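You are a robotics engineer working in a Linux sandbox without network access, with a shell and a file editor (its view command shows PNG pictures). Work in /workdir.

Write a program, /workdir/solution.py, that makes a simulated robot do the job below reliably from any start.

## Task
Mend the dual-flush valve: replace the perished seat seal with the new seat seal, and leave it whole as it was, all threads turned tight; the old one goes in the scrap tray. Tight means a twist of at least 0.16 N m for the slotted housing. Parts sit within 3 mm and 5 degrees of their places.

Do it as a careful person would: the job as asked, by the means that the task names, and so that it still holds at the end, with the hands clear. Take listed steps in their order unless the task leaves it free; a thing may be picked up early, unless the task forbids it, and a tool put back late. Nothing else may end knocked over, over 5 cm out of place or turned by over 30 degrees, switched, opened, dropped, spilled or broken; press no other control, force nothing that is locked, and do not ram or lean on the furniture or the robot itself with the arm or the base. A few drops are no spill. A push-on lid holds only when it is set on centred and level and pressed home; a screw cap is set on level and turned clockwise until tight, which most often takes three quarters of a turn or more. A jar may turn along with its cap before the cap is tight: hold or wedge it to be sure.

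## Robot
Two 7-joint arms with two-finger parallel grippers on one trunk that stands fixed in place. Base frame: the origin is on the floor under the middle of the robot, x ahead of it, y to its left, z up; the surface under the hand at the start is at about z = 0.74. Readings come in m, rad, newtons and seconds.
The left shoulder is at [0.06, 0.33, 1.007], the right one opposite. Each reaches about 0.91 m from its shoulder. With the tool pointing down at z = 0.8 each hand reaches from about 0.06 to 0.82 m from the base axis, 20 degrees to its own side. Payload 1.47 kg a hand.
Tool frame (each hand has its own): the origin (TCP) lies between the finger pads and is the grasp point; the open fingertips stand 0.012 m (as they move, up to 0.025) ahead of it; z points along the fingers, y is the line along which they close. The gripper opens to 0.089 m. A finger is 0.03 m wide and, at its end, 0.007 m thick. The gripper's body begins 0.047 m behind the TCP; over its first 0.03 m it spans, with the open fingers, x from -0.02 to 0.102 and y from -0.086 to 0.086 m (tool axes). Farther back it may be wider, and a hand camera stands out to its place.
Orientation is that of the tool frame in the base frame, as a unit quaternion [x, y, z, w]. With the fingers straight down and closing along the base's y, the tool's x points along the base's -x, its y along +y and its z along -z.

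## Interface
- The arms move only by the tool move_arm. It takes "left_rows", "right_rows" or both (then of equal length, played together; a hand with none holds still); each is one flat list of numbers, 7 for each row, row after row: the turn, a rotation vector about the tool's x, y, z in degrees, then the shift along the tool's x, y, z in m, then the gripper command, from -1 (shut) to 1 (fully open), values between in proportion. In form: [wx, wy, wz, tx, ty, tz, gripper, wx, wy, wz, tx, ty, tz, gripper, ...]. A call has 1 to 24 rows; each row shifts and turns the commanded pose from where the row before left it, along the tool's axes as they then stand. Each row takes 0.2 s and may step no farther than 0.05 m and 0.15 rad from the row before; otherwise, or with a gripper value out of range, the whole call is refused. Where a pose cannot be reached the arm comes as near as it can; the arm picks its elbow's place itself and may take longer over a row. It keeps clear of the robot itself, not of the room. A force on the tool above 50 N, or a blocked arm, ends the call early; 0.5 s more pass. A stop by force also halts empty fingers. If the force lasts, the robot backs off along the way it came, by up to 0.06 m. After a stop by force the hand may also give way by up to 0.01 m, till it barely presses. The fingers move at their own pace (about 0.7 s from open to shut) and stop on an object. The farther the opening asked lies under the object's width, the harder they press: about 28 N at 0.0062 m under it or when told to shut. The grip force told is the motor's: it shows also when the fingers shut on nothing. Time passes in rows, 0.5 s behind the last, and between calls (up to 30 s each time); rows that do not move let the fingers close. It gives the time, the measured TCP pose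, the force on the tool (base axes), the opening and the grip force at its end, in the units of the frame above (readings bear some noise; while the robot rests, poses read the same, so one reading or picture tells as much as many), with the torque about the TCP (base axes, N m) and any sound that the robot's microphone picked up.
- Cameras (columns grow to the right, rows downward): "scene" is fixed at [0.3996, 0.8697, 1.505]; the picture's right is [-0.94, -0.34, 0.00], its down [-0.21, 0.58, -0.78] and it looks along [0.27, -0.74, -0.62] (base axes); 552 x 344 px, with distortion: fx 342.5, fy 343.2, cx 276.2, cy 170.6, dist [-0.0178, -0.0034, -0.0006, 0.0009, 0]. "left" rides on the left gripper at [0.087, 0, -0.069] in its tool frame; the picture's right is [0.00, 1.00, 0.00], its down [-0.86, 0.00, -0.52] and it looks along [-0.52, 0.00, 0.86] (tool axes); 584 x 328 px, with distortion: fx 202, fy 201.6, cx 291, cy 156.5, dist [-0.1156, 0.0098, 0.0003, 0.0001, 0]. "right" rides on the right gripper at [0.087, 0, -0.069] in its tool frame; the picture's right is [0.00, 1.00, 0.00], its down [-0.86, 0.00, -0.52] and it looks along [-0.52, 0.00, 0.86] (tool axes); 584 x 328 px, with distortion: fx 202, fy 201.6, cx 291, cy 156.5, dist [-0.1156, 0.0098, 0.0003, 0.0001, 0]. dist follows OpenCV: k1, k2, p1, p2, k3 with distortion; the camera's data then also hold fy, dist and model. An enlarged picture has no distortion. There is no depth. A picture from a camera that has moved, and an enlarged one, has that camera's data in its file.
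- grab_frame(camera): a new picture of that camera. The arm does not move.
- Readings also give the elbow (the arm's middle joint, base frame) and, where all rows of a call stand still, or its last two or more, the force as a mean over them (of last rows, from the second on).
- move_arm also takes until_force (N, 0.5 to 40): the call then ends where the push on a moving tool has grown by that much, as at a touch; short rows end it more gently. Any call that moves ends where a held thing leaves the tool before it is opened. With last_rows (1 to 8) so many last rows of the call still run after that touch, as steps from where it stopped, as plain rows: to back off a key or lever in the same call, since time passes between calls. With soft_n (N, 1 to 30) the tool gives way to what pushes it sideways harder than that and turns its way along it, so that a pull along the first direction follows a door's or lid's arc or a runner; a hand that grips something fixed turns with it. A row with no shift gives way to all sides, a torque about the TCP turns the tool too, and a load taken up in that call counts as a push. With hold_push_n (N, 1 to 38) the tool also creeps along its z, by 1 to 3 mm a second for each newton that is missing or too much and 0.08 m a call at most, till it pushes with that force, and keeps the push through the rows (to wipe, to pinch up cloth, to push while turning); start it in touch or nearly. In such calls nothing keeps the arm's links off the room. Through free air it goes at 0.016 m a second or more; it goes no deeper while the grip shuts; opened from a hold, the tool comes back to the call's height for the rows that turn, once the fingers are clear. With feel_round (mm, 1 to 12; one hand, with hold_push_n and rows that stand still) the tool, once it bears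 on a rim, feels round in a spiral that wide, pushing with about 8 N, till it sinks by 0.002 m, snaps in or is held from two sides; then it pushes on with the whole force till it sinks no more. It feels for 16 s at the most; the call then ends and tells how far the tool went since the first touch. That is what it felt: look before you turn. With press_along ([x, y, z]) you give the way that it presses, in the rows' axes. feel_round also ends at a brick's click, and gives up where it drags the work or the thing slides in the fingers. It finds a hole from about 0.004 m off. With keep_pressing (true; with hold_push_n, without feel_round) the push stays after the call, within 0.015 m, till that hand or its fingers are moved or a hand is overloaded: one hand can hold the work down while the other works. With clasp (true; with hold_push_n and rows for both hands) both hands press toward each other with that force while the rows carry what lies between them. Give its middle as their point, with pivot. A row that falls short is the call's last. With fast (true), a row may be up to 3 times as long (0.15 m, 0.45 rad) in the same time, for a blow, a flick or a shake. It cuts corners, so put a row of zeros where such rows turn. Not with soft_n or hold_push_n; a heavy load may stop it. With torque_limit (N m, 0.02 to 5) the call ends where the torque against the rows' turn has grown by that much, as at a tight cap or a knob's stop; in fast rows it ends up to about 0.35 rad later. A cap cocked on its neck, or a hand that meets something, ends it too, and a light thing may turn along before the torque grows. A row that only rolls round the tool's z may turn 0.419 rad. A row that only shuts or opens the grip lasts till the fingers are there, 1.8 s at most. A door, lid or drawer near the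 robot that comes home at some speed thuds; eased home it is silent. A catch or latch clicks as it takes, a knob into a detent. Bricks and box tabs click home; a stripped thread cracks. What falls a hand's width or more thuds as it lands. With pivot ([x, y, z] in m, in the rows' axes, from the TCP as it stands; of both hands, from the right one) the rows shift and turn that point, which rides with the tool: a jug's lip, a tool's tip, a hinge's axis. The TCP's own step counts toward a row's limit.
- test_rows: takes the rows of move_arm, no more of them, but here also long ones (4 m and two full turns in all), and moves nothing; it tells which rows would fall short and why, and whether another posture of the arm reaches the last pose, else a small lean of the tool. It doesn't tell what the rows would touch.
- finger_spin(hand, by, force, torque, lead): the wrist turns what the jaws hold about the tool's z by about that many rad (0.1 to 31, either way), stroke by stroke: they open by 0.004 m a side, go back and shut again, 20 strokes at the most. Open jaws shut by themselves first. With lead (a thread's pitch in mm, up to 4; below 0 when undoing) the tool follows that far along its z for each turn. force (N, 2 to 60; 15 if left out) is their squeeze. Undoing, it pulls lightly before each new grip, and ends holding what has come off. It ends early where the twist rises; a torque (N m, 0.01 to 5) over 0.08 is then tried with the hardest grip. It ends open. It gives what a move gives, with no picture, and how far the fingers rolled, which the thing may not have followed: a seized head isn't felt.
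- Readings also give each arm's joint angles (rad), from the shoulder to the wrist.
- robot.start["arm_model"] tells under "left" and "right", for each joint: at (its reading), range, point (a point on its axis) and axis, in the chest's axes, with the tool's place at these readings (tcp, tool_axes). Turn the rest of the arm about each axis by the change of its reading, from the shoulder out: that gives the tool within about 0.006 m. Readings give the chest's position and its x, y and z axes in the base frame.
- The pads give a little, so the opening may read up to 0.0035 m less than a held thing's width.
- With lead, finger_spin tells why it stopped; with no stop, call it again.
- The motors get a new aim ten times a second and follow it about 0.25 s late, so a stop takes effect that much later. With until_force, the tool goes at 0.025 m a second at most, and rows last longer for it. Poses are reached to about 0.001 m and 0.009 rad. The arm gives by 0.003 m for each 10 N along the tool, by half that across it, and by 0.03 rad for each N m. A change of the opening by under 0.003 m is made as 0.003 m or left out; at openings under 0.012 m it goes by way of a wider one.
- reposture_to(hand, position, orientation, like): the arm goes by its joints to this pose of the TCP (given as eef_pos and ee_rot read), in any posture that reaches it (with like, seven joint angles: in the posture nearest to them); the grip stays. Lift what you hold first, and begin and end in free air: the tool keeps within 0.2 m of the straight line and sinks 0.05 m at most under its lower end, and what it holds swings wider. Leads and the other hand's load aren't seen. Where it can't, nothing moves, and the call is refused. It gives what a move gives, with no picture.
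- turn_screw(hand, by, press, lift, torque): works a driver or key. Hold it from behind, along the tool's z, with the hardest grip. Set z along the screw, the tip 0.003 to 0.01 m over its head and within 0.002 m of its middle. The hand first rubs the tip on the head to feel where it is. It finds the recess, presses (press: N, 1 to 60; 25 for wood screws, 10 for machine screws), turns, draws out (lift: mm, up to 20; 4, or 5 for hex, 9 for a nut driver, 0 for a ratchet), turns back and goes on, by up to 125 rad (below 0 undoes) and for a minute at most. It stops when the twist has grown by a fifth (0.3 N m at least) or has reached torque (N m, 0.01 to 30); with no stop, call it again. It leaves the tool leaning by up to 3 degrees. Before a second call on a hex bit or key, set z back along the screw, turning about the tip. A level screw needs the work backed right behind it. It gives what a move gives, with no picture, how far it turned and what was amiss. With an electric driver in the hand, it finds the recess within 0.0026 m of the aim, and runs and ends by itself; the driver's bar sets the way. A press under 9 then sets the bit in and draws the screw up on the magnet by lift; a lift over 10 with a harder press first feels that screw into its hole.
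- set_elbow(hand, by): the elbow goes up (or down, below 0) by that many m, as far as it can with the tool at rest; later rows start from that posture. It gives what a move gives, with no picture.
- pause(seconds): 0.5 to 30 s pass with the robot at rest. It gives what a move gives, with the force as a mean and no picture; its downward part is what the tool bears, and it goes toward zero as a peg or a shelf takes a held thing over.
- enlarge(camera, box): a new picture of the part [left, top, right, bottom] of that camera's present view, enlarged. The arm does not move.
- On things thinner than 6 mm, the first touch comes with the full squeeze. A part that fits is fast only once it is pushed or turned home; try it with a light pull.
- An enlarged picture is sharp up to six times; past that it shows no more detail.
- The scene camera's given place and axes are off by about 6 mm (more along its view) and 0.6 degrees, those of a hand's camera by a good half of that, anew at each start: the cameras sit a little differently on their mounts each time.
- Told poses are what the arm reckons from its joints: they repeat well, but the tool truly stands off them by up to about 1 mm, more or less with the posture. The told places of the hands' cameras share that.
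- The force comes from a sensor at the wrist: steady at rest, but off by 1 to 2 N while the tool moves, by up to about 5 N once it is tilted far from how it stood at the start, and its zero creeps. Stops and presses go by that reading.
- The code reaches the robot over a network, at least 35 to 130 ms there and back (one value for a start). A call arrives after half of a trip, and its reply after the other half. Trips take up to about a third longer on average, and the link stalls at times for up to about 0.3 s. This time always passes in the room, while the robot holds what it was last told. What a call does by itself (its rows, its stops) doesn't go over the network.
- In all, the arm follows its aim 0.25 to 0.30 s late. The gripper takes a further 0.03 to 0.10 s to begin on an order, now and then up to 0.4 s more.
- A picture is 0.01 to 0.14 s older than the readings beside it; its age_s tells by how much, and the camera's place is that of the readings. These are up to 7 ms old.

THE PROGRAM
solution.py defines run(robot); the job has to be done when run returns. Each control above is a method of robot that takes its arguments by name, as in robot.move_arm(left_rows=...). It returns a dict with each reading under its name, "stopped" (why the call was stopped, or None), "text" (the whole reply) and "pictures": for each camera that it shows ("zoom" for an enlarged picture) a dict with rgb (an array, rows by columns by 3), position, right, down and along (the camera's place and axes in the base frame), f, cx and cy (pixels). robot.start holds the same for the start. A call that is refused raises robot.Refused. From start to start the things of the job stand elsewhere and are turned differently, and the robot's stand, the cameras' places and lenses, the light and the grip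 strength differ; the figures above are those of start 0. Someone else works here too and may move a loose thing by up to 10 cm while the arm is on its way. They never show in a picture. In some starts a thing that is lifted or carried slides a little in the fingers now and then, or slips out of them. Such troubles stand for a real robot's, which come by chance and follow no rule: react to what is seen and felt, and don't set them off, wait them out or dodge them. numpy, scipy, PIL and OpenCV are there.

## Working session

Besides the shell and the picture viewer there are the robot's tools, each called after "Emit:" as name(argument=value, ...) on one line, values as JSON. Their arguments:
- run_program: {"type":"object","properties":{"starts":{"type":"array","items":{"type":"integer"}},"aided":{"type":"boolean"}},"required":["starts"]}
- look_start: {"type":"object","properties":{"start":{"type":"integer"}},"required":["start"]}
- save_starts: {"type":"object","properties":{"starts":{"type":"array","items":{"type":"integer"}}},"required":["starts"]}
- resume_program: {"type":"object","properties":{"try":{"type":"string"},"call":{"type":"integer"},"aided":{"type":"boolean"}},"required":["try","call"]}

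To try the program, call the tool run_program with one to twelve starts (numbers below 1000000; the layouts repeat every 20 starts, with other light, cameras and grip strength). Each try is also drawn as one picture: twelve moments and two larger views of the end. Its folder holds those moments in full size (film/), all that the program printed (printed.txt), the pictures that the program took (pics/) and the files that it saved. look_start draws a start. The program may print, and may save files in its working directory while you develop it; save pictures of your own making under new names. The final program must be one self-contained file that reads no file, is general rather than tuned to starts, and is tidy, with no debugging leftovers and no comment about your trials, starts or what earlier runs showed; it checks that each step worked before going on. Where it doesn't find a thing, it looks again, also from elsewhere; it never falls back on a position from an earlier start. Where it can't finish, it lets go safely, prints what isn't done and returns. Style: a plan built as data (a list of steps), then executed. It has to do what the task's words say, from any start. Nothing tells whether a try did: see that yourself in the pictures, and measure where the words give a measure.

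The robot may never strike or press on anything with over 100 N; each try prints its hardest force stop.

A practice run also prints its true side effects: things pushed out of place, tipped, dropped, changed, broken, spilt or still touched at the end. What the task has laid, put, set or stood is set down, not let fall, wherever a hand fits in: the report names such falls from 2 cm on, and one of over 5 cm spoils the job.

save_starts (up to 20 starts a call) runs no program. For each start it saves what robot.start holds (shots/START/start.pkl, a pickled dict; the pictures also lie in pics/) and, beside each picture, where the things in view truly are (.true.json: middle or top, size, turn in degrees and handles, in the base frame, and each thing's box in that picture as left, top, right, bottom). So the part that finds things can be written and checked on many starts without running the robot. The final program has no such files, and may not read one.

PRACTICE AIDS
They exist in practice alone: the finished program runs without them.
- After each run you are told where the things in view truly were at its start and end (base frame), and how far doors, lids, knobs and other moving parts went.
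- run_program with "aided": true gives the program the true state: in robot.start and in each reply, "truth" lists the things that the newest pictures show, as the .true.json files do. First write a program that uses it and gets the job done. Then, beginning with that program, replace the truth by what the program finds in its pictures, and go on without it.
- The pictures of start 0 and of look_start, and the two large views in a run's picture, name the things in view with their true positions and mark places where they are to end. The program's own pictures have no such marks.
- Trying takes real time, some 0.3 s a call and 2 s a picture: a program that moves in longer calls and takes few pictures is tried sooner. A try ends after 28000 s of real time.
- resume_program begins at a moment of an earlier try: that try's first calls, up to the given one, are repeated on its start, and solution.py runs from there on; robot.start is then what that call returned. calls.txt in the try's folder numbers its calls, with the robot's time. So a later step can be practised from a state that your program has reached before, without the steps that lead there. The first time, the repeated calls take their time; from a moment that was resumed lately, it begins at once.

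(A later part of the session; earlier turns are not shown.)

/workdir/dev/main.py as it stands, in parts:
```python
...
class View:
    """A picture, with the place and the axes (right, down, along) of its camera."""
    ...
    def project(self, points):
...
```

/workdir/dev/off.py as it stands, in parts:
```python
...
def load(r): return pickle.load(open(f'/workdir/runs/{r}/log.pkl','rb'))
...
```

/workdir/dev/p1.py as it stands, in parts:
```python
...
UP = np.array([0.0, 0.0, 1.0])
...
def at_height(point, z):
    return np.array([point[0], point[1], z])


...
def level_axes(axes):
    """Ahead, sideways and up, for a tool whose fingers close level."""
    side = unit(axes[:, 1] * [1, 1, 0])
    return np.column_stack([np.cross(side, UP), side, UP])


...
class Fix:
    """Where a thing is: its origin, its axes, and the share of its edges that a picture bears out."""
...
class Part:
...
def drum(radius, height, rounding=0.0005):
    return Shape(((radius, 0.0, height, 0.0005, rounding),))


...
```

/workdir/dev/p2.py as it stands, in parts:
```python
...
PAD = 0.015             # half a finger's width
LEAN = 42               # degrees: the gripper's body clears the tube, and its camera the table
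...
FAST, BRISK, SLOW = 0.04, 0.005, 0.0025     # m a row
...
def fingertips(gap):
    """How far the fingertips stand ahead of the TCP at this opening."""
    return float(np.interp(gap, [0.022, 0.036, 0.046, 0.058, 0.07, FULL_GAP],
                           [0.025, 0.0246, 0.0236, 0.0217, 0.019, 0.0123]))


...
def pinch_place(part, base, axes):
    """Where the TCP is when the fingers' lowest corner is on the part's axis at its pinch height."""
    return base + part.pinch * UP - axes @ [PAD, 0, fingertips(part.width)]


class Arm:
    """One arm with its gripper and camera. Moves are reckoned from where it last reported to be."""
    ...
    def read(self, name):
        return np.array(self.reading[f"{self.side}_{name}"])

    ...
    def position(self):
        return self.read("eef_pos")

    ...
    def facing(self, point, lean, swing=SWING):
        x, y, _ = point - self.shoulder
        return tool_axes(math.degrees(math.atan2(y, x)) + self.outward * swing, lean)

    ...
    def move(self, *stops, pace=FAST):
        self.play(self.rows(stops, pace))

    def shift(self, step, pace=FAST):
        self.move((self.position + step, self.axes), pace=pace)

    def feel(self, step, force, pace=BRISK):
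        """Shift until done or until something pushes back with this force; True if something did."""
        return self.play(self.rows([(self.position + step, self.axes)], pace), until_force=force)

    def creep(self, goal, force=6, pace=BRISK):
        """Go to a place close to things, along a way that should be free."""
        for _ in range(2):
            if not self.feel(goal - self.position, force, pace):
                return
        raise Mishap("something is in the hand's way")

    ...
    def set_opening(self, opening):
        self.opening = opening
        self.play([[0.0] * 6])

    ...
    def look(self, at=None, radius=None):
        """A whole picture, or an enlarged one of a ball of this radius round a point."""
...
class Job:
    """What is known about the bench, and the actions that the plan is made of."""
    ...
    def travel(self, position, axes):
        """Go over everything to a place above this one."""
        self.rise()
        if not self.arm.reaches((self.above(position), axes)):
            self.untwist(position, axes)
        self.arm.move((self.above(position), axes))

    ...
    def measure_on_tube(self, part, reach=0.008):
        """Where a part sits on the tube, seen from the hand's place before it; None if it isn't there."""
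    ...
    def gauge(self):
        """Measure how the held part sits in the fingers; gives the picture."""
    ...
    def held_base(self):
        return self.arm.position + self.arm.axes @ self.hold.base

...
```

View /workdir/m.png

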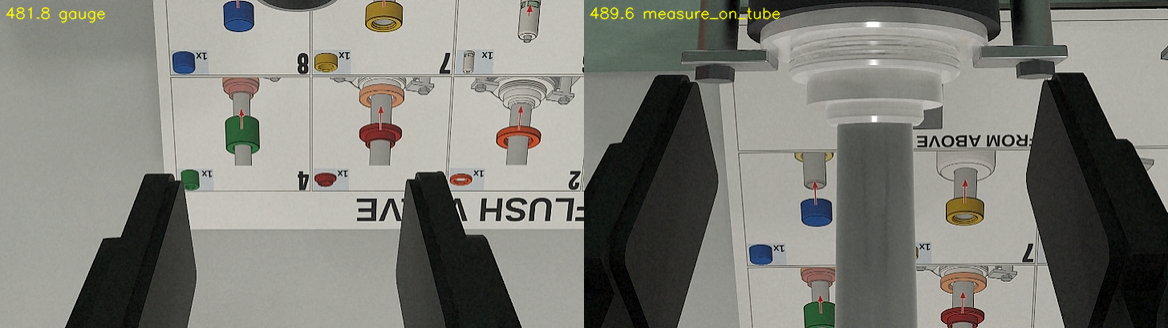

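```bash
cd /workdir && cat > dev/x1.py <<'E'

import pickle,base64
def run(robot):
    S=pickle.loads(base64.b64decode(STATE))
    job=Job.__new__(Job); job.robot=robot
    arm=Arm.__new__(Arm); arm.robot=robot; arm.side='left'; arm.reading=robot.start; arm.outward=1; arm.shoulder=np.array([0.06,0.33,1.007]); arm.opening=0.066; arm.frame=S['frame']; arm.mount=S['mount']
    job.arm=job.main=arm; job.arms=[arm]; job.calibrated={arm}; job.table=0.74; job.tube=np.array([0.61,0.16,0.979]); job.held=None; job.lying={}; job.on_tube={}
    def show(tag):
        r=robot.grab_frame(camera='left'); t=[t for t in r['truth'] if t['name']=='new seat seal']
        d=t and np.round((np.array(t[0]['centre'])-0.004*UP-(arm.position+arm.axes@[PAD,0,fingertips(arm.gap)]))@level_axes(arm.axes)*1e3,1)
        print(tag,arm.reading['t'],'gap',arm.gap,'gf',arm.read('gripper_force'),'F',arm.read('contact_force'),'z',arm.position[2],'rel',d,t and (t[0]['centre'],t[0]['tilt']),(arm.reading['stopped'] or '')[:60])
    def tol(f):
        for _ in range(3):
            try: return f()
            except Mishap as m: show('  alarm')
    part=Part("new seat seal", "orange", drum(0.024, 0.008), -0.158, 0.048, -0.004, 0.041)
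    base=np.array([0.623,0.455,0.756]); axes=arm.axes; pos=pinch_place(part,base,axes)
    arm.creep(at_height(pos,arm.position[2])); arm.creep(pos); show('at')
    tol(lambda:arm.set_opening(0.041)); show('closed')
    job.held=part; job.hold=Fix(arm.axes.T@(base-arm.position),arm.axes.T@level_axes(arm.axes))
    for k in range(1,5):
        tol(lambda:arm.move((pos+k*0.004*UP,axes),pace=0.004)); show('up')
    axes=arm.facing(job.tube,LEAN); over=job.tube+0.014*UP-axes@job.hold.base
    tol(lambda:job.travel(over,axes)); show('travelled'); arm.creep(over); job.gauge(); print(job.held_base(),job.hold.quality); show('over')
    for _ in range(2): arm.creep(arm.position + job.tube + 0.004 * UP - job.held_base(), pace=SLOW)
    for k in range(6):
        tol(lambda:arm.feel(-0.004*UP,4,0.002)); show('down'); arm.look(job.held_base(),0.03)
    tol(lambda:arm.feel((0.826-job.held_base()[2])*UP,4,0.003)); show('low')
    tol(lambda:arm.feel((0.8195-job.held_base()[2])*UP,2.5,0.002)); show('seat')
    arm.set_opening(0.066); show('open'); arm.shift(0.003*UP); arm.shift(-0.06*arm.ahead,0.015); show('back'); job.measure_on_tube(part)
E
python3 - <<'E'
import pickle,base64
L=pickle.load(open('/workdir/runs/017_start20/log.pkl','rb'))
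fr=[e for e in L if e['tag']=='overlook' and e['pic']['f']<260][0]['pic']; fr=dict(fr); fr['rgb']=fr['rgb']*0
import zlib
S=dict(frame=fr,mount=L[-1]['mount'])
open('/workdir/solution.py','w').write(open('/workdir/dev/p1.py').read()+open('/workdir/dev/p2.py').read()+'\nimport zlib,base64\nSTATE=base64.b64encode(zlib.decompress(base64.b64decode(%r)))\n'%base64.b64encode(zlib.compress(pickle.dumps(S)))+open('/workdir/dev/x1.py').read())
E
```

```text
(no output)
```

Emit:
resume_program(try="017_start20", call=234, aided=true)

```text
start 20: the program ran to its end; ended at 422 s after 51 calls; force stops 0; side effects: none; picture: runs/018_start20/film.png
truly, at the start (base frame, m): new seat seal middle [0.623, 0.455, 0.76], turned -83.0 degrees; stop collar middle [0.61, 0.16, 0.934], turned -90.0 degrees; slotted housing middle [0.61, 0.16, 0.865], turned -90.0 degrees; top cap middle [0.61, 0.16, 0.974], turned -90.0 degrees; scrap top [0.612, -0.101, 0.744], turned -57.0 degrees
truly, at the end (base frame, m): new seat seal middle [0.609, 0.16, 0.825], turned -113.0 degrees; lift disc middle [0.29, -0.28, 0.748], turned -142.0 degrees; half-flush float middle [0.312, -0.161, 0.76], turned -136.0 degrees; ballast ring middle [0.47, 0.539, 0.746], turned -46.0 degrees; stop collar middle [0.352, -0.041, 0.749], turned -124.0 degrees; slotted housing middle [0.451, -0.281, 0.8], turned -116.0 degrees; top cap middle [0.452, 0.021, 0.751], turned -111.0 degrees; perished seat seal middle [0.618, -0.103, 0.748], turned -109.0 degrees; scrap top [0.612, -0.101, 0.744], turned -57.0 degrees; repair stand middle [0.61, 0.16, 0.859], turned -90.0 degrees; scrap tray middle [0.612, -0.101, 0.757], turned -57.0 degrees; new seal board middle [0.614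, 0.454, 0.75], turned -84.0 degrees; dual-flush valve leaflet middle [0.883, 0.263, 0.873], turned -91.0 degrees
at 380.2 gap 0.0665 gf 0.0 F [-0.3 -0.5  0.3] z 0.7798 rel [2.9 0.7 0.9] ([0.623, 0.455, 0.76], 0) 
closed 381.9 gap 0.048 gf 22.4 F [-0.3 -0.2  0.2] z 0.7801 rel [1.5 0.2 4.2] ([0.624, 0.455, 0.761], 3) 
up 383.6 gap 0.0415 gf 2.3 F [-0.3 -0.2  0.1] z 0.7833 rel [0.5 0.2 4.6] ([0.623, 0.456, 0.764], 6) 
up 384.8 gap 0.0415 gf 2.7 F [-0.3 -0.4  0.1] z 0.7869 rel [ 0.9 -0.7  5. ] ([0.625, 0.455, 0.768], 6) 
up 386.0 gap 0.0415 gf 2.3 F [-0.4 -0.3  0.1] z 0.7917 rel [0.3 0.2 5.2] ([0.624, 0.456, 0.773], 6) 
up 387.0 gap 0.0415 gf 2.6 F [-0.3 -0.4  0.2] z 0.7949 rel [1.  0.6 5. ] ([0.623, 0.456, 0.776], 6) 
travelled 391.8 gap 0.0415 gf 1.8 F [-0.6 -0.1 -0.4] z 1.0446 rel [0.8 0.2 4.3] ([0.611, 0.161, 1.025], 6) 
[0.60983851 0.15989369 0.99351786] 0.5079664587974548
over 393.9 gap 0.0415 gf 2.3 F [-0.2 -0.2  0. ] z 1.0173 rel [1.4 0.  4.6] ([0.611, 0.159, 0.998], 6) 
down 398.1 gap 0.0415 gf 2.1 F [-0.2 -0.3  0.1] z 1.0031 rel [1.3 0.  4.8] ([0.611, 0.159, 0.984], 6) 
down 399.7 gap 0.0464 gf 11.5 F [-0.4 -0.2 -0.1] z 0.9981 rel [ 0.7 -0.2  4.4] ([0.61, 0.159, 0.979], 6) 
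down 401.3 gap 0.0484 gf 16.9 F [-0.1 -0.3 -0.1] z 0.9949 rel [0.8 0.5 4.4] ([0.61, 0.159, 0.976], 6) 
down 402.9 gap 0.0484 gf 22.8 F [-0.6 -0.1  0.1] z 0.9904 rel [1.1 0.4 4.9] ([0.61, 0.16, 0.972], 6) 
down 404.4 gap 0.0484 gf 23.1 F [-0.3 -0.3  0. ] z 0.9863 rel [1.2 0.7 4. ] ([0.61, 0.16, 0.967], 6) 
down 406.0 gap 0.0484 gf 23.5 F [-0.4 -0.1  0. ] z 0.9826 rel [ 1.2 -0.3  4.7] ([0.61, 0.159, 0.964], 6) 
low 416.7 gap 0.0484 gf 23.0 F [-0.1  0.   0.8] z 0.849 rel [1.2 0.5 4.3] ([0.61, 0.16, 0.83], 6) 
seat 418.1 gap 0.0484 gf 22.7 F [0.4 0.  0.7] z 0.8459 rel [1.3 0.1 4.4] ([0.61, 0.16, 0.827], 6) stopped in row 3 (left hand): the force on the tool changed 
open 419.5 gap 0.0655 gf 0.0 F [-0.4  0.   0. ] z 0.8458 rel [2.5 0.1 0.1] ([0.609, 0.16, 0.825], 0) 
back 422.0 gap 0.0655 gf 0.2 F [-0.3 -0.1 -0.3] z 0.8486 rel [63.   1.1 -2.7] ([0.609, 0.16, 0.825], 0)
```

```bash
cd /workdir && cat > dev/xh.py <<'E'

import pickle,base64,zlib
def setup(robot,side='left',tube=(0.61,0.16,0.979)):
    S=pickle.loads(zlib.decompress(base64.b64decode(STATE)))
    job=Job.__new__(Job); job.robot=robot
    arm=Arm.__new__(Arm); arm.robot=robot; arm.side=side; arm.reading=robot.start; arm.outward=1 if side=='left' else -1; arm.shoulder=np.array([0.06,0.33*arm.outward,1.007]); arm.opening=0.066; arm.frame=S['frame']; arm.mount=S['mount']
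    job.arm=job.main=arm; job.arms=[arm]; job.calibrated={arm}; job.table=0.74; job.tube=np.array(tube); job.held=None; job.lying={}; job.on_tube={}
    def show(tag,part):
        r=robot.grab_frame(camera=side); t=[t for t in r['truth'] if t['name']==part.name]
        d=t and np.round((np.array(t[0]['centre'])-part.shape.height/2*UP-(arm.position+arm.axes@[PAD,0,fingertips(arm.gap)]))@level_axes(arm.axes)*1e3,1)
        print(tag,arm.reading['t'],'gap',arm.gap,'gf',arm.read('gripper_force'),'F',arm.read('contact_force'),'rel',d,t and (t[0]['centre'],t[0]['tilt']),(arm.reading['stopped'] or '')[:60])
        return t and np.array(t[0]['centre'])-part.shape.height/2*UP
    def tol(f):
        for _ in range(3):
            try: return f()
            except Mishap as m: print('  alarm',m)
    return job,arm,show,tol
E
cat > dev/mkx.py <<'E'
import pickle,base64,zlib,sys
L=pickle.load(open(f'/workdir/runs/{sys.argv[1]}/log.pkl','rb'))
fr=[e for e in L if e['tag']=='overlook' and e['pic']['f']<260][-1]['pic']; fr=dict(fr); fr['rgb']=fr['rgb']*0
S=dict(frame=fr,mount=L[-1]['mount'])
R=lambda f:open('/workdir/dev/'+f).read()
open('/workdir/solution.py','w').write(R('p1.py')+R('p2.py')+'\nSTATE=%r\n'%base64.b64encode(zlib.compress(pickle.dumps(S)))+R('xh.py')+R(sys.argv[2]))
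E
cat > dev/x2.py <<'E'
def run(robot):
    job,arm,show,tol=setup(robot)
    part=Part("perished seat seal", "brown", drum(0.024, 0.008), -0.158, 0.048, -0.004, 0.041)
    base=job.tube+part.seat*UP; axes=arm.axes; pos=pinch_place(part,base,axes)
    for sq,pace in ((0.0445,0.012),(0.042,0.012),(0.042,0.04),(0.0445,0.004),(0.038,0.012)):
        print('==',sq,pace)
        arm.creep(pos); tol(lambda:arm.set_opening(sq)); show('closed',part)
        tol(lambda:arm.move((pos+0.135*UP,axes),pace=0.02)); show('high',part)
        tol(lambda:arm.move((pos+0.18*UP,axes),pace=pace)); b=show('off',part)
        p=arm.position+job.tube+0.004*UP-b
        arm.creep(p); tol(lambda:arm.feel(-0.02*UP,4)); show('on',part)
        tol(lambda:arm.move((p-0.15*UP,axes),pace=0.02)); tol(lambda:arm.feel(-0.013*UP,2.5,0.002)); arm.set_opening(0.066); show('open',part)
E
python3 dev/mkx.py 017_start20 x2.py
```

```text
(no output)
```

Emit:
resume_program(try="017_start20", call=178, aided=true)

```text
start 20: the program ran to its end; ended at 390 s after 74 calls; force stops 0; side effects: dv worn was dropped, not set down; picture: runs/019_start20/film.png
truly, at the start (base frame, m): new seat seal middle [0.623, 0.455, 0.76], turned -83.0 degrees; stop collar middle [0.61, 0.16, 0.934], turned -90.0 degrees; slotted housing middle [0.61, 0.16, 0.865], turned -90.0 degrees; top cap middle [0.61, 0.16, 0.974], turned -90.0 degrees; scrap top [0.612, -0.101, 0.744], turned -57.0 degrees
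truly, at the end (base frame, m): new seat seal middle [0.623, 0.455, 0.76], turned -83.0 degrees; lift disc middle [0.29, -0.28, 0.748], turned -142.0 degrees; half-flush float middle [0.312, -0.161, 0.76], turned -136.0 degrees; ballast ring middle [0.47, 0.539, 0.746], turned -46.0 degrees; stop collar middle [0.352, -0.041, 0.749], turned -124.0 degrees; slotted housing middle [0.451, -0.281, 0.8], turned -116.0 degrees; top cap middle [0.452, 0.021, 0.751], turned -111.0 degrees; perished seat seal middle [0.61, 0.16, 0.825], turned -80.0 degrees; scrap top [0.612, -0.101, 0.744], turned -57.0 degrees; repair stand middle [0.61, 0.16, 0.859], turned -90.0 degrees; scrap tray middle [0.612, -0.101, 0.757], turned -57.0 degrees; dual-flush valve leaflet middle [0.883, 0.263, 0.873], turned -91.0 degrees; new seal board middle [0.613, 0.454, 0.75], turned -83.0 degrees
 -0.2  0.5] rel [-0.2 -0.1  4. ] ([0.61, 0.16, 0.96], 1) 
off 301.0 gap 0.0439 gf 1.6 F [-0.1  0.1 -0.3] rel [-0.5 -0.1  0.5] ([0.61, 0.16, 1.001], 1) 
on 304.1 gap 0.0475 gf 8.2 F [-0.2  0.3  0. ] rel [-0.5 -0.1  0.6] ([0.61, 0.161, 0.967], 1) 
open 309.4 gap 0.0665 gf 0.0 F [-0.4 -0.1  0.3] rel [ 2.1  0.8 -5.4] ([0.61, 0.16, 0.825], 0) 
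== 0.042 0.012
closed 312.1 gap 0.048 gf 17.8 F [0.  0.  0.1] rel [-0.8  0.2  5.1] ([0.61, 0.16, 0.826], 2) 
high 314.4 gap 0.048 gf 17.1 F [-0.1 -0.3 -0.2] rel [-0.  -0.   4.9] ([0.61, 0.16, 0.961], 2) 
  alarm stopped in row 4 (left hand): the held thing left the tool; the commanded pose is now the measured one
off 316.9 gap 0.042 gf 0.1 F [-0.3  0.3 -0.1] rel [  -0.8    0.4 -175.9] ([0.61, 0.16, 0.825], 0) 
on 326.7 gap 0.042 gf 0.0 F [-0.1  0.2  0.5] rel [] [] 
open 332.1 gap 0.066 gf 0.1 F [ 0.  -0.2  0.1] rel [   1.9    0.4 -178.3] ([0.61, 0.16, 0.825], 0) 
== 0.042 0.04
closed 342.7 gap 0.0473 gf 13.7 F [0.  0.2 0.2] rel [-1.7  0.7  2.4] ([0.61, 0.161, 0.825], 0) 
high 345.1 gap 0.0473 gf 13.7 F [ 0.6 -0.6 -0.3] rel [-1.1  0.3  3.6] ([0.609, 0.16, 0.959], 0) 
  alarm stopped in row 2 (left hand): the held thing left the tool; the commanded pose is now the measured one
off 347.3 gap 0.0428 gf 1.3 F [ 0.  -0.1 -0.4] rel [-1.5  0.9  0.1] ([0.609, 0.161, 1.001], 1) 
on 350.9 gap 0.0473 gf 14.3 F [ 0.  -0.2 -0.1] rel [-1.8 -0.1  0.2] ([0.609, 0.159, 0.967], 1) 
open 356.5 gap 0.0665 gf 0.1 F [-0.1 -0.1  0.3] rel [ 0.5  0.8 -3.5] ([0.61, 0.16, 0.825], 0) 
== 0.0445 0.004
closed 359.3 gap 0.0475 gf 9.0 F [-0.3  0.   2.7] rel [ 1.  -0.2  4.1] ([0.611, 0.16, 0.826], 4) 
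high 361.5 gap 0.0475 gf 8.5 F [-0.1 -0.1 -0.3] rel [ 1.3 -0.3  5.2] ([0.61, 0.16, 0.96], 4) 
off 364.8 gap 0.0437 gf 1.4 F [-0.1 -0.1  0.1] rel [ 0.9 -0.2  1.3] ([0.612, 0.16, 1.003], 2) 
on 368.6 gap 0.0473 gf 8.4 F [-0.2 -0.2 -0.1] rel [0.7 0.6 1.1] ([0.61, 0.161, 0.967], 2) 
open 374.3 gap 0.0655 gf 0.0 F [-0.2  0.1  0.2] rel [ 2.9  0.2 -1.5] ([0.609, 0.16, 0.825], 0) 
== 0.038 0.012
closed 376.6 gap 0.0473 gf 19.6 F [-0.3 -0.2  0.1] rel [-2.  -0.2  3.9] ([0.609, 0.16, 0.825], 1) 
high 378.9 gap 0.0473 gf 19.4 F [-0.4 -0.5 -0.2] rel [-2.   0.1  4.3] ([0.607, 0.16, 0.96], 1) 
off 380.6 gap 0.0391 gf 3.1 F [-0.4 -0.3 -0.2] rel [-2.5  0.5  2.4] ([0.609, 0.16, 1.003], 1) 
on 383.9 gap 0.0468 gf 20.7 F [-0.3 -0.2 -0.1] rel [-2.3 -0.1  2.6] ([0.61, 0.16, 0.967], 1) 
open 389.5 gap 0.0665 gf 0.1 F [-0.3 -0.2  0.1] rel [ 0.4  0.  -3.1] ([0.61, 0.16, 0.825], 0)
```

```bash
cd /workdir && cat > dev/t10.py <<'E'
import sys; sys.path.insert(0,'/workdir/dev')
from off import *
L=load('017_start20'); e=[e for e in L if e['tag']=='measure_on_tube'][0]
p,R=e['pose']; eye,ax=e['mount']; v=View(e['pic'],p+R@eye,R@ax)
im=cv2.resize((255*(v.rgb/255)**1.2).astype(np.uint8),None,fx=3,fy=3,interpolation=cv2.INTER_CUBIC); print(im.shape)
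F=level_axes(R)
for z in np.arange(0.800,0.836,0.005):
    for r in np.arange(-0.05,0.051,0.005):
        u=(v.project(np.array([0.61,0.16,z])+r*F[:,1])+0.5)*3; cv2.circle(im,(int(u[0]),int(u[1])),2,(255,0,0) if round(r*1000)%10 else (0,0,255),-1)
    cv2.putText(im,f'{z:.3f}',(int(u[0])+5,int(u[1])),0,0.45,(255,255,0),1)
Image.fromarray(im[:520]).save('/workdir/m.png')
E
python3 dev/t10.py
```

```text
(981, 1752, 3)
```

View /workdir/m.png

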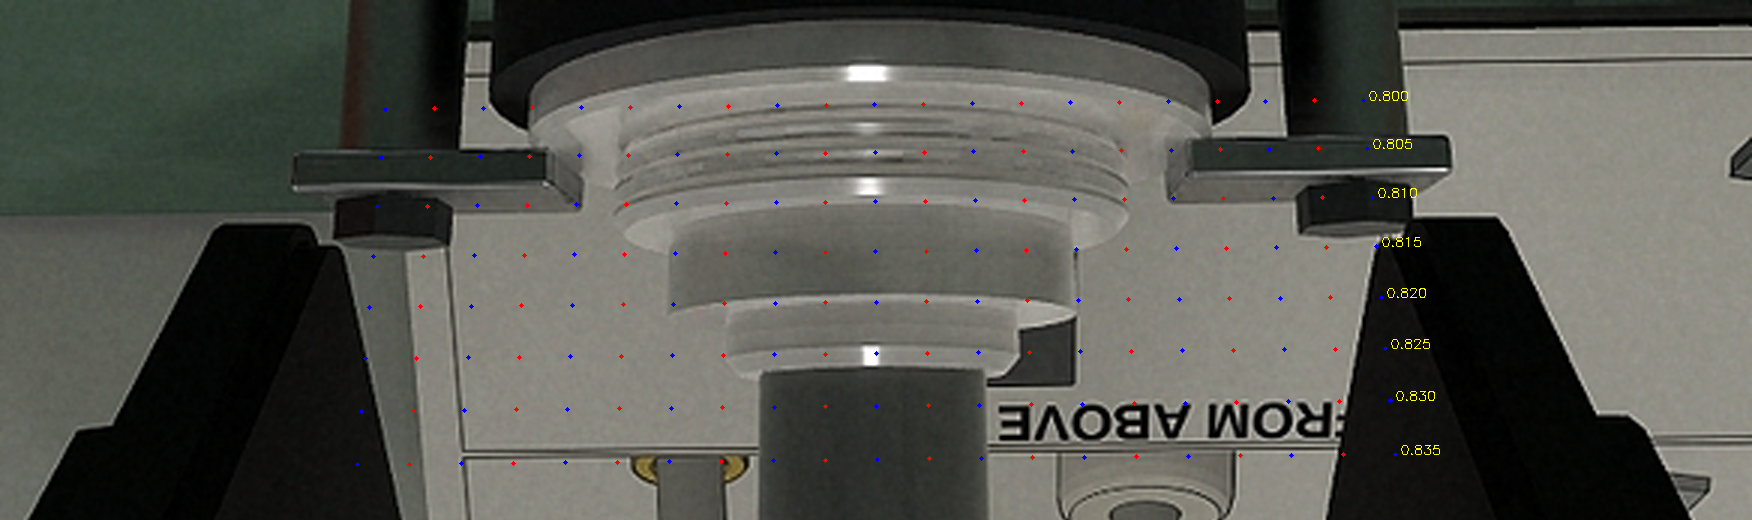

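```bash
cd /workdir && sed -i 's/def show(tag,part):/def show(tag,part,quiet=False):/; s/        print(tag,arm.reading/        show.d=d; show.t=t\n        if not quiet: print(tag,arm.reading/; s/except Mishap as m: print(.  alarm.,m)/except Mishap as m: print("  alarm",end="")/' dev/xh.py && cat > dev/x3.py <<'E'
def run(robot):
    job,arm,show,tol=setup(robot)
    part=Part("perished seat seal", "brown", drum(0.024, 0.008), -0.158, 0.048, -0.0065, 0.041)
    base=job.tube+part.seat*UP; axes=arm.axes; pos=pinch_place(part,base,axes); arm.set_opening(0.062)
    for rep in range(3):
      for sq,pace in ((0.046,0.012),(0.0445,0.012),(0.042,0.012),(0.038,0.012),(0.034,0.012),(0.046,0.004),(0.038,0.004),(0.038,0.04),(0.0445,0.04)):
        arm.move((pos+0.004*UP,axes)); arm.feel(pos-arm.position,4); tol(lambda:arm.set_opening(sq))
        tol(lambda:arm.move((pos+0.135*UP,axes),pace=0.03)); show('high',part,1); d0=show.d; g0=arm.read('gripper_force'); t0=show.t and show.t[0]['tilt']
        tol(lambda:arm.move((pos+0.18*UP,axes),pace=pace)); b=show('off',part,1)
        print(' ',sq,pace,'gf',g0,'before',d0,t0,'slide',np.round(show.d-d0,1) if len(d0) and len(show.d) else None,'gap',arm.gap,'gf',arm.read('gripper_force'),show.t and show.t[0]['tilt'])
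        if len(b) and b[2]>0.97:
            p=arm.position+job.tube+0.004*UP-b
            arm.move((p,axes)); tol(lambda:arm.move((p-0.02*UP,axes),pace=0.005))
            tol(lambda:arm.move((p-0.149*UP,axes),pace=0.03)); tol(lambda:arm.feel(-0.012*UP,2.5,0.003))
        arm.set_opening(0.062)
E
python3 dev/mkx.py 017_start20 x3.py
```

```text
(no output)
```

Emit:
resume_program(try="017_start20", call=178, aided=true)

```text
start 20: the program ran to its end; ended at 635 s after 292 calls; force stops 0; side effects: dv worn was dropped, not set down; picture: runs/020_start20/film.png
truly, at the start (base frame, m): new seat seal middle [0.623, 0.455, 0.76], turned -83.0 degrees; stop collar middle [0.61, 0.16, 0.934], turned -90.0 degrees; slotted housing middle [0.61, 0.16, 0.865], turned -90.0 degrees; top cap middle [0.61, 0.16, 0.974], turned -90.0 degrees; scrap top [0.612, -0.101, 0.744], turned -57.0 degrees
truly, at the end (base frame, m): new seat seal middle [0.623, 0.455, 0.76], turned -83.0 degrees; lift disc middle [0.29, -0.28, 0.748], turned -142.0 degrees; half-flush float middle [0.312, -0.161, 0.76], turned -136.0 degrees; ballast ring middle [0.47, 0.539, 0.746], turned -46.0 degrees; stop collar middle [0.352, -0.041, 0.749], turned -124.0 degrees; slotted housing middle [0.451, -0.281, 0.8], turned -116.0 degrees; top cap middle [0.452, 0.021, 0.751], turned -111.0 degrees; perished seat seal middle [0.755, 0.133, 0.744], turned -153.0 degrees; scrap top [0.612, -0.101, 0.744], turned -57.0 degrees; repair stand middle [0.605, 0.161, 0.859], turned -90.0 degrees; dual-flush valve leaflet middle [0.883, 0.263, 0.873], turned -91.0 degrees; scrap tray middle [0.612, -0.101, 0.757], turned -57.0 degrees; new seal board middle [0.613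, 0.454, 0.75], turned -83.0 degrees
.2] gap 0.046 gf 0.1 23
  0.0445 0.012 gf 8.0 before [-0.5  0.   7. ] 2 slide [-0.1  0.4 -4.6] gap 0.0439 gf 1.2 2
  alarm  0.042 0.012 gf 17.3 before [-0.7  0.4  7.2] 0 slide [   0.6    0.  -179.5] gap 0.042 gf 0.0 0
  alarm  0.038 0.012 gf 19.8 before [-0.9  0.4  6.6] 0 slide [   0.2   -0.4 -179.4] gap 0.0391 gf 0.0 0
  0.034 0.012 gf 23.1 before [-0.5 -0.4  6.6] 1 slide [-0.8  0.5 -3.1] gap 0.0355 gf 5.1 1
  0.046 0.004 gf 1.1 before [-0.3  0.1  7.5] 1 slide [-0.1  0.  -1.9] gap 0.0468 gf 0.5 1
  0.038 0.004 gf 19.1 before [0.  0.7 7.4] 2 slide [-0.6 -0.5 -3.9] gap 0.0396 gf 3.2 1
  0.038 0.04 gf 22.7 before [-1.2  0.6  6.9] 1 slide [ 0.3 -0.1 -1.7] gap 0.0384 gf 4.1 1
  alarm  0.0445 0.04 gf 7.4 before [-0.9  0.4  8.7] 0 slide [-1.9  0.2 -5.8] gap 0.0439 gf 1.2 1
  0.046 0.012 gf 2.6 before [-0.3  0.2  6. ] 2 slide [-0.1  0.5 -2.4] gap 0.0464 gf 1.0 1
  0.0445 0.012 gf 7.4 before [ 0.4 -0.1  6.2] 0 slide [-0.1  0.2 -3.1] gap 0.0444 gf 1.3 1
  0.042 0.012 gf 13.2 before [-0.6 -0.2  6.4] 0 slide [ 0.   0.7 -5. ] gap 0.0424 gf 1.7 0
  alarm  0.038 0.012 gf 22.5 before [0.4 0.  6.7] 2 slide [  -4.     0.3 -177.4] gap 0.0384 gf 0.1 8
  0.034 0.012 gf 23.7 before [-2.   0.2 10. ] 8 slide [-0.2  0.1 -4.9] gap 0.0364 gf 5.4 9
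  0.046 0.004 gf 1.3 before [0.1 0.  7.3] 1 slide [-0.1  0.5 -3.2] gap 0.0468 gf 0.5 1
  0.038 0.004 gf 19.2 before [-0.3  0.7  6.6] 1 slide [-0.2 -0.9 -2.3] gap 0.0391 gf 3.0 1
  0.038 0.04 gf 18.2 before [-1.4  0.6  8.4] 1 slide [ 0.  -0.8 -4.7] gap 0.0376 gf 3.7 1
  alarm  0.0445 0.04 gf 6.7 before [-0.   0.6  7. ] 1 slide [-0.5 -0.2 -5.2] gap 0.0444 gf 0.7 1
  0.046 0.012 gf 2.8 before [-0.4  0.9  7. ] 3 slide [-0.3 -1.1 -3.5] gap 0.046 gf 0.9 3
  alarm  0.0445 0.012 gf 7.4 before [0.8 1.1 8.4] 1 slide [-0.3 -0.6 -5. ] gap 0.0439 gf 1.1 1
  alarm  0.042 0.012 gf 13.1 before [0.6 0.6 8.2] 1 slide [  -2.4   -1.  -178.9] gap 0.0424 gf 0.1 7
  0.038 0.012 gf 20.2 before [0.  0.6 9.1] 8 slide [ -1.3  -2.9 -32.5] gap 0.0367 gf 0.3 38
  alarm  0.034 0.012 gf 0.0 before [ 143.7  -23.3 -172.8] 10 slide [  1.1   0.  -81.4] gap 0.0336 gf 0.1 0
  0.046 0.004 gf 0.0 before [ 145.4  -23.3 -209. ] 0 slide [ -0.1  -0.1 -44.9] gap 0.0456 gf 0.0 0
  alarm  0.038 0.004 gf 0.0 before [ 145.1  -23.4 -208.5] 0 slide [ -0.4  -1.1 -44.3] gap 0.0384 gf 0.0 0
  alarm  0.038 0.04 gf 0.0 before [ 145.   -23.4 -208.4] 0 slide [  0.4  -1.1 -45.5] gap 0.0379 gf 0.2 0
  0.0445 0.04 gf 0.0 before [ 145.5  -24.  -208.6] 0 slide [ -0.3   1.  -45.4] gap 0.0439 gf 0.0 0
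```

```bash
cd /workdir; cat runs/020_start20/printed.txt
```

```text
  alarm  0.046 0.012 gf 3.0 before [-0.6  0.1  6.8] 0 slide [  -0.2   -0.9 -142.2] gap 0.046 gf 0.1 23
  0.0445 0.012 gf 8.0 before [-0.5  0.   7. ] 2 slide [-0.1  0.4 -4.6] gap 0.0439 gf 1.2 2
  alarm  0.042 0.012 gf 17.3 before [-0.7  0.4  7.2] 0 slide [   0.6    0.  -179.5] gap 0.042 gf 0.0 0
  alarm  0.038 0.012 gf 19.8 before [-0.9  0.4  6.6] 0 slide [   0.2   -0.4 -179.4] gap 0.0391 gf 0.0 0
  0.034 0.012 gf 23.1 before [-0.5 -0.4  6.6] 1 slide [-0.8  0.5 -3.1] gap 0.0355 gf 5.1 1
  0.046 0.004 gf 1.1 before [-0.3  0.1  7.5] 1 slide [-0.1  0.  -1.9] gap 0.0468 gf 0.5 1
  0.038 0.004 gf 19.1 before [0.  0.7 7.4] 2 slide [-0.6 -0.5 -3.9] gap 0.0396 gf 3.2 1
  0.038 0.04 gf 22.7 before [-1.2  0.6  6.9] 1 slide [ 0.3 -0.1 -1.7] gap 0.0384 gf 4.1 1
  alarm  0.0445 0.04 gf 7.4 before [-0.9  0.4  8.7] 0 slide [-1.9  0.2 -5.8] gap 0.0439 gf 1.2 1
  0.046 0.012 gf 2.6 before [-0.3  0.2  6. ] 2 slide [-0.1  0.5 -2.4] gap 0.0464 gf 1.0 1
  0.0445 0.012 gf 7.4 before [ 0.4 -0.1  6.2] 0 slide [-0.1  0.2 -3.1] gap 0.0444 gf 1.3 1
  0.042 0.012 gf 13.2 before [-0.6 -0.2  6.4] 0 slide [ 0.   0.7 -5. ] gap 0.0424 gf 1.7 0
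  alarm  0.038 0.012 gf 22.5 before [0.4 0.  6.7] 2 slide [  -4.     0.3 -177.4] gap 0.0384 gf 0.1 8
  0.034 0.012 gf 23.7 before [-2.   0.2 10. ] 8 slide [-0.2  0.1 -4.9] gap 0.0364 gf 5.4 9
  0.046 0.004 gf 1.3 before [0.1 0.  7.3] 1 slide [-0.1  0.5 -3.2] gap 0.0468 gf 0.5 1
  0.038 0.004 gf 19.2 before [-0.3  0.7  6.6] 1 slide [-0.2 -0.9 -2.3] gap 0.0391 gf 3.0 1
  0.038 0.04 gf 18.2 before [-1.4  0.6  8.4] 1 slide [ 0.  -0.8 -4.7] gap 0.0376 gf 3.7 1
  alarm  0.0445 0.04 gf 6.7 before [-0.   0.6  7. ] 1 slide [-0.5 -0.2 -5.2] gap 0.0444 gf 0.7 1
  0.046 0.012 gf 2.8 before [-0.4  0.9  7. ] 3 slide [-0.3 -1.1 -3.5] gap 0.046 gf 0.9 3
  alarm  0.0445 0.012 gf 7.4 before [0.8 1.1 8.4] 1 slide [-0.3 -0.6 -5. ] gap 0.0439 gf 1.1 1
  alarm  0.042 0.012 gf 13.1 before [0.6 0.6 8.2] 1 slide [  -2.4   -1.  -178.9] gap 0.0424 gf 0.1 7
  0.038 0.012 gf 20.2 before [0.  0.6 9.1] 8 slide [ -1.3  -2.9 -32.5] gap 0.0367 gf 0.3 38
  alarm  0.034 0.012 gf 0.0 before [ 143.7  -23.3 -172.8] 10 slide [  1.1   0.  -81.4] gap 0.0336 gf 0.1 0
  0.046 0.004 gf 0.0 before [ 145.4  -23.3 -209. ] 0 slide [ -0.1  -0.1 -44.9] gap 0.0456 gf 0.0 0
  alarm  0.038 0.004 gf 0.0 before [ 145.1  -23.4 -208.5] 0 slide [ -0.4  -1.1 -44.3] gap 0.0384 gf 0.0 0
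  alarm  0.038 0.04 gf 0.0 before [ 145.   -23.4 -208.4] 0 slide [  0.4  -1.1 -45.5] gap 0.0379 gf 0.2 0
  0.0445 0.04 gf 0.0 before [ 145.5  -24.  -208.6] 0 slide [ -0.3   1.  -45.4] gap 0.0439 gf 0.0 0
```

```bash
cd /workdir && cat > dev/x4.py <<'E'
def run(robot):
    job,arm,show,tol=setup(robot)
    part=Part("perished seat seal", "brown", drum(0.024, 0.008), -0.158, 0.048, -0.0065, 0.041)
    base=job.tube+part.seat*UP; axes=arm.axes; pos=pinch_place(part,base,axes); arm.set_opening(0.062)
    for sq in (0.0445,0.038,0.042):
        print('==',sq)
        arm.move((pos+0.004*UP,axes)); arm.feel(pos-arm.position,4); tol(lambda:arm.set_opening(sq))
        tol(lambda:arm.move((pos+0.146*UP,axes),pace=0.03)); b=show('high',part)
        for k in range(1,17):
            tol(lambda:arm.move((pos+(0.146+0.0015*k)*UP,axes))); b=show(f'{k} z={(arm.position[2]-pos[2]-0.158)*1e3:.1f}',part)
            if sq==0.038: arm.look(job.tube,0.022)
        if len(b) and b[2]>0.96:
            p=arm.position+job.tube+0.004*UP-b
            arm.move((p,axes)); tol(lambda:arm.move((p-0.02*UP,axes),pace=0.005))
            tol(lambda:arm.move((p-0.149*UP,axes),pace=0.03)); tol(lambda:arm.feel(-0.012*UP,2.5,0.003))
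        arm.set_opening(0.062)
E
python3 dev/mkx.py 017_start20 x4.py
```

```text
(no output)
```

Emit:
resume_program(try="017_start20", call=178, aided=true)

```text
start 20: the program ran to its end; ended at 373 s after 134 calls; force stops 0; side effects: dv worn was dropped, not set down; picture: runs/021_start20/film.png
truly, at the start (base frame, m): new seat seal middle [0.623, 0.455, 0.76], turned -83.0 degrees; stop collar middle [0.61, 0.16, 0.934], turned -90.0 degrees; slotted housing middle [0.61, 0.16, 0.865], turned -90.0 degrees; top cap middle [0.61, 0.16, 0.974], turned -90.0 degrees; scrap top [0.612, -0.101, 0.744], turned -57.0 degrees
truly, at the end (base frame, m): new seat seal middle [0.623, 0.455, 0.76], turned -83.0 degrees; lift disc middle [0.29, -0.28, 0.748], turned -142.0 degrees; half-flush float middle [0.312, -0.161, 0.76], turned -136.0 degrees; ballast ring middle [0.47, 0.539, 0.746], turned -46.0 degrees; stop collar middle [0.352, -0.041, 0.749], turned -124.0 degrees; slotted housing middle [0.451, -0.281, 0.8], turned -116.0 degrees; top cap middle [0.452, 0.021, 0.751], turned -111.0 degrees; perished seat seal middle [0.61, 0.16, 0.825], turned -81.0 degrees; scrap top [0.612, -0.101, 0.744], turned -57.0 degrees; repair stand middle [0.61, 0.16, 0.859], turned -90.0 degrees; dual-flush valve leaflet middle [0.883, 0.263, 0.873], turned -91.0 degrees; scrap tray middle [0.612, -0.101, 0.757], turned -57.0 degrees; new seal board middle [0.613, 0.454, 0.75], turned -83.0 degrees
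 -0.2] rel [  -2.7    0.  -152. ] ([0.608, 0.16, 0.827], 6) 
11 z=4.3 340.1 gap 0.0379 gf 0.1 F [ 0.  -0.1 -0.3] rel [-2.800e+00 -1.000e-01 -1.529e+02] ([0.608, 0.16, 0.827], 6) 
12 z=6.8 341.2 gap 0.0379 gf 0.0 F [-0.1  0.1  0. ] rel [  -2.7   -0.  -155.4] ([0.608, 0.16, 0.827], 6) 
13 z=7.5 342.4 gap 0.0379 gf 0.0 F [ 0.  -0.2  0.1] rel [  -3.7   -0.4 -156.1] ([0.608, 0.16, 0.827], 6) 
14 z=8.2 343.6 gap 0.0379 gf 0.1 F [-0.1 -0.2 -0.1] rel [-2.100e+00  1.000e-01 -1.568e+02] ([0.608, 0.16, 0.827], 6) 
15 z=10.7 344.8 gap 0.0379 gf 0.0 F [-0.2 -0.1 -0.2] rel [  -2.3    0.3 -159.3] ([0.608, 0.16, 0.827], 6) 
16 z=12.0 345.9 gap 0.0379 gf 0.1 F [-0.1  0.   0. ] rel [  -3.5   -0.2 -160.6] ([0.608, 0.16, 0.827], 6) 
== 0.042
high 353.5 gap 0.0473 gf 13.5 F [-0.1 -0.2 -0.1] rel [ 0.2  0.8 10.2] ([0.61, 0.16, 0.975], 5) 
1 z=-10.4 354.6 gap 0.0473 gf 13.6 F [ 0.  -0.1 -0.1] rel [-0.2  0.1  9. ] ([0.61, 0.161, 0.975], 5) 
2 z=-9.4 355.6 gap 0.0473 gf 13.2 F [ 0.  -0.4 -0.3] rel [ 0.1  0.5 10. ] ([0.61, 0.16, 0.977], 5) 
3 z=-7.2 356.6 gap 0.0473 gf 13.2 F [-0.1 -0.2  0.1] rel [ 0.1 -0.2  9.8] ([0.611, 0.16, 0.979], 5) 
4 z=-6.3 357.6 gap 0.0473 gf 13.2 F [ 0.  -0.3  0.1] rel [-0.3  0.6 10. ] ([0.609, 0.161, 0.98], 5) 
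  alarm5 z=-4.5 360.0 gap 0.0424 gf 0.1 F [-0.1 -0.1  0.1] rel [  -0.4    0.6 -146.5] ([0.61, 0.16, 0.825], 0) 
6 z=-3.0 361.0 gap 0.0424 gf 0.1 F [-0.1 -0.2  0.1] rel [  -0.7   -1.1 -148. ] ([0.61, 0.16, 0.825], 0) 
7 z=-1.1 362.0 gap 0.0424 gf 0.0 F [-0.1 -0.3  0.1] rel [  -0.3    0.6 -149.9] ([0.61, 0.16, 0.825], 0) 
8 z=-0.5 363.1 gap 0.0424 gf 0.0 F [-0.1 -0.2  0. ] rel [   0.     0.5 -150.5] ([0.61, 0.16, 0.825], 0) 
9 z=2.0 364.1 gap 0.0424 gf 0.1 F [-0.2 -0.1 -0.1] rel [  -1.2   -0.2 -153. ] ([0.61, 0.16, 0.825], 0) 
10 z=3.3 365.1 gap 0.0424 gf 0.1 F [-0.3 -0.1  0.3] rel [   0.3   -0.3 -154.2] ([0.61, 0.16, 0.825], 0) 
11 z=4.0 366.1 gap 0.0424 gf 0.0 F [-0.2 -0.1  0.1] rel [  -1.2   -0.  -155. ] ([0.61, 0.16, 0.825], 0) 
12 z=6.3 367.1 gap 0.0424 gf 0.0 F [-0.2 -0.1  0.1] rel [  -0.2    0.4 -157.3] ([0.61, 0.16, 0.825], 0) 
13 z=7.0 368.2 gap 0.0424 gf 0.1 F [-0.2 -0.2  0.2] rel [  -0.4   -0.6 -158. ] ([0.61, 0.16, 0.825], 0) 
14 z=9.4 369.2 gap 0.0424 gf 0.0 F [-0.2 -0.2  0. ] rel [  -0.7    0.3 -160.4] ([0.61, 0.16, 0.825], 0) 
15 z=10.8 370.3 gap 0.0424 gf 0.0 F [-0.1  0.1  0. ] rel [  -0.9   -0.  -161.8] ([0.61, 0.16, 0.825], 0) 
16 z=11.7 371.3 gap 0.0424 gf 0.0 F [-0.2  0.   0. ] rel [   0.4    0.4 -162.6] ([0.61, 0.16, 0.825], 0)
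```

```bash
cd /workdir; cut -c1-150 runs/021_start20/printed.txt | sed 's/F \[[^]]*\]//'; ls runs/021_start20/pics | grep zoom | head -3
```

```text
== 0.0445
high 300.2 gap 0.048 gf 8.4  rel [-0.5  0.6  7.4] ([0.609, 0.161, 0.972], 2) 
1 z=-10.1 301.2 gap 0.048 gf 8.0  rel [-0.2  0.2  7.6] ([0.61, 0.16, 0.974], 2) 
2 z=-9.0 302.2 gap 0.048 gf 8.7  rel [-0.4  0.   7.5] ([0.61, 0.16, 0.975], 2) 
3 z=-7.6 303.2 gap 0.048 gf 8.6  rel [0.2 0.2 7.1] ([0.61, 0.161, 0.976], 2) 
4 z=-6.9 304.2 gap 0.048 gf 8.0  rel [-0.2  0.1  8.4] ([0.61, 0.16, 0.978], 2) 
5 z=-3.9 305.2 gap 0.046 gf 5.0  rel [-0.5  0.1  6.7] ([0.61, 0.16, 0.979], 2) 
6 z=-2.9 306.2 gap 0.0468 gf 5.7  rel [-0.5  0.6  5.6] ([0.609, 0.16, 0.979], 2) 
7 z=-1.6 307.2 gap 0.0468 gf 4.7  rel [-0.7 -0.5  4.3] ([0.61, 0.16, 0.979], 2) 
8 z=0.2 308.2 gap 0.0464 gf 4.1  rel [-0.6  0.6  2.5] ([0.609, 0.16, 0.979], 2) 
9 z=1.6 309.2 gap 0.0468 gf 5.2  rel [-0.8 -0.5  1.1] ([0.61, 0.16, 0.979], 2) 
10 z=3.2 310.3 gap 0.0464 gf 4.8  rel [-0.8  0.4 -0.5] ([0.609, 0.16, 0.979], 1) 
11 z=4.4 311.3 gap 0.0468 gf 5.4  rel [-0.3 -0.2 -1.7] ([0.61, 0.161, 0.979], 1) 
12 z=6.1 312.4 gap 0.0456 gf 2.4  rel [-0.5 -0.3 -3.3] ([0.61, 0.159, 0.979], 1) 
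13 z=7.3 313.4 gap 0.0473 gf 6.8  rel [-0.9  0.7 -4.7] ([0.609, 0.161, 0.979], 1) 
  alarm14 z=9.5 315.6 gap 0.0437 gf 0.1  rel [   0.    -0.5 -160.5] ([0.61, 0.16, 0.825], 0) 
15 z=9.4 316.6 gap 0.0437 gf 0.0  rel [  -0.6    0.5 -160.4] ([0.61, 0.16, 0.825], 0) 
16 z=12.5 317.7 gap 0.0437 gf 0.0  rel [  -0.6    0.4 -163.5] ([0.61, 0.16, 0.825], 0) 
== 0.038
high 324.6 gap 0.0475 gf 18.4  rel [-0.8  0.5  7.6] ([0.608, 0.161, 0.972], 0) 
1 z=-10.1 325.6 gap 0.0475 gf 18.6  rel [-0.8  0.1  7.7] ([0.61, 0.16, 0.974], 0) 
2 z=-8.8 326.8 gap 0.0475 gf 18.7  rel [-0.7  0.9  7.4] ([0.609, 0.16, 0.975], 0) 
3 z=-7.9 328.0 gap 0.0475 gf 19.6  rel [-0.5 -0.3  7.5] ([0.61, 0.161, 0.976], 0) 
4 z=-5.8 329.2 gap 0.0475 gf 18.6  rel [-0.9  0.5  7.4] ([0.609, 0.16, 0.978], 0) 
5 z=-4.6 330.4 gap 0.0475 gf 18.8  rel [-1.1  0.3  7.2] ([0.609, 0.16, 0.979], 0) 
6 z=-2.6 332.1 gap 0.0449 gf 16.3  rel [-0.6  0.2  5.5] ([0.61, 0.161, 0.979], 1) 
7 z=-1.9 333.8 gap 0.0451 gf 17.8  rel [-1.2  0.3  4.7] ([0.609, 0.16, 0.979], 1) 
8 z=0.1 335.8 gap 0.0389 gf 3.9  rel [-0.5  0.3  3.2] ([0.61, 0.16, 0.979], 1) 
  alarm9 z=1.2 337.7 gap 0.0379 gf 0.1  rel [  -2.5   -0.  -149.8] ([0.608, 0.16, 0.827], 6) 
10 z=3.4 338.9 gap 0.0379 gf 0.1  rel [  -2.7    0.  -152. ] ([0.608, 0.16, 0.827], 6) 
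11 z=4.3 340.1 gap 0.0379 gf 0.1  rel [-2.800e+00 -1.000e-01 -1.529e+02] ([0.608, 0.16, 0.827], 6) 
12 z=6.8 341.2 gap 0.0379 gf 0.0  rel [  -2.7   -0.  -155.4] ([0.608, 0.16, 0.827], 6) 
13 z=7.5 342.4 gap 0.0379 gf 0.0  rel [  -3.7   -0.4 -156.1] ([0.608, 0.16, 0.827], 6) 
14 z=8.2 343.6 gap 0.0379 gf 0.1  rel [-2.100e+00  1.000e-01 -1.568e+02] ([0.608, 0.16, 0.827], 6) 
15 z=10.7 344.8 gap 0.0379 gf 0.0  rel [  -2.3    0.3 -159.3] ([0.608, 0.16, 0.827], 6) 
16 z=12.0 345.9 gap 0.0379 gf 0.1  rel [  -3.5   -0.2 -160.6] ([0.608, 0.16, 0.827], 6) 
== 0.042
high 353.5 gap 0.0473 gf 13.5  rel [ 0.2  0.8 10.2] ([0.61, 0.16, 0.975], 5) 
1 z=-10.4 354.6 gap 0.0473 gf 13.6  rel [-0.2  0.1  9. ] ([0.61, 0.161, 0.975], 5) 
2 z=-9.4 355.6 gap 0.0473 gf 13.2  rel [ 0.1  0.5 10. ] ([0.61, 0.16, 0.977], 5) 
3 z=-7.2 356.6 gap 0.0473 gf 13.2  rel [ 0.1 -0.2  9.8] ([0.611, 0.16, 0.979], 5) 
4 z=-6.3 357.6 gap 0.0473 gf 13.2  rel [-0.3  0.6 10. ] ([0.609, 0.161, 0.98], 5) 
  alarm5 z=-4.5 360.0 gap 0.0424 gf 0.1  rel [  -0.4    0.6 -146.5] ([0.61, 0.16, 0.825], 0) 
6 z=-3.0 361.0 gap 0.0424 gf 0.1  rel [  -0.7   -1.1 -148. ] ([0.61, 0.16, 0.825], 0) 
7 z=-1.1 362.0 gap 0.0424 gf 0.0  rel [  -0.3    0.6 -149.9] ([0.61, 0.16, 0.825], 0) 
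8 z=-0.5 363.1 gap 0.0424 gf 0.0  rel [   0.     0.5 -150.5] ([0.61, 0.16, 0.825], 0) 
9 z=2.0 364.1 gap 0.0424 gf 0.1  rel [  -1.2   -0.2 -153. ] ([0.61, 0.16, 0.825], 0) 
10 z=3.3 365.1 gap 0.0424 gf 0.1  rel [   0.3   -0.3 -154.2] ([0.61, 0.16, 0.825], 0) 
11 z=4.0 366.1 gap 0.0424 gf 0.0  rel [  -1.2   -0.  -155. ] ([0.61, 0.16, 0.825], 0) 
12 z=6.3 367.1 gap 0.0424 gf 0.0  rel [  -0.2    0.4 -157.3] ([0.61, 0.16, 0.825], 0) 
13 z=7.0 368.2 gap 0.0424 gf 0.1  rel [  -0.4   -0.6 -158. ] ([0.61, 0.16, 0.825], 0) 
14 z=9.4 369.2 gap 0.0424 gf 0.0  rel [  -0.7    0.3 -160.4] ([0.61, 0.16, 0.825], 0) 
15 z=10.8 370.3 gap 0.0424 gf 0.0  rel [  -0.9   -0.  -161.8] ([0.61, 0.16, 0.825], 0) 
16 z=11.7 371.3 gap 0.0424 gf 0.0  rel [   0.4    0.4 -162.6] ([0.61, 0.16, 0.825], 0) 
264_zoom.json
264_zoom.png
267_zoom.json
```

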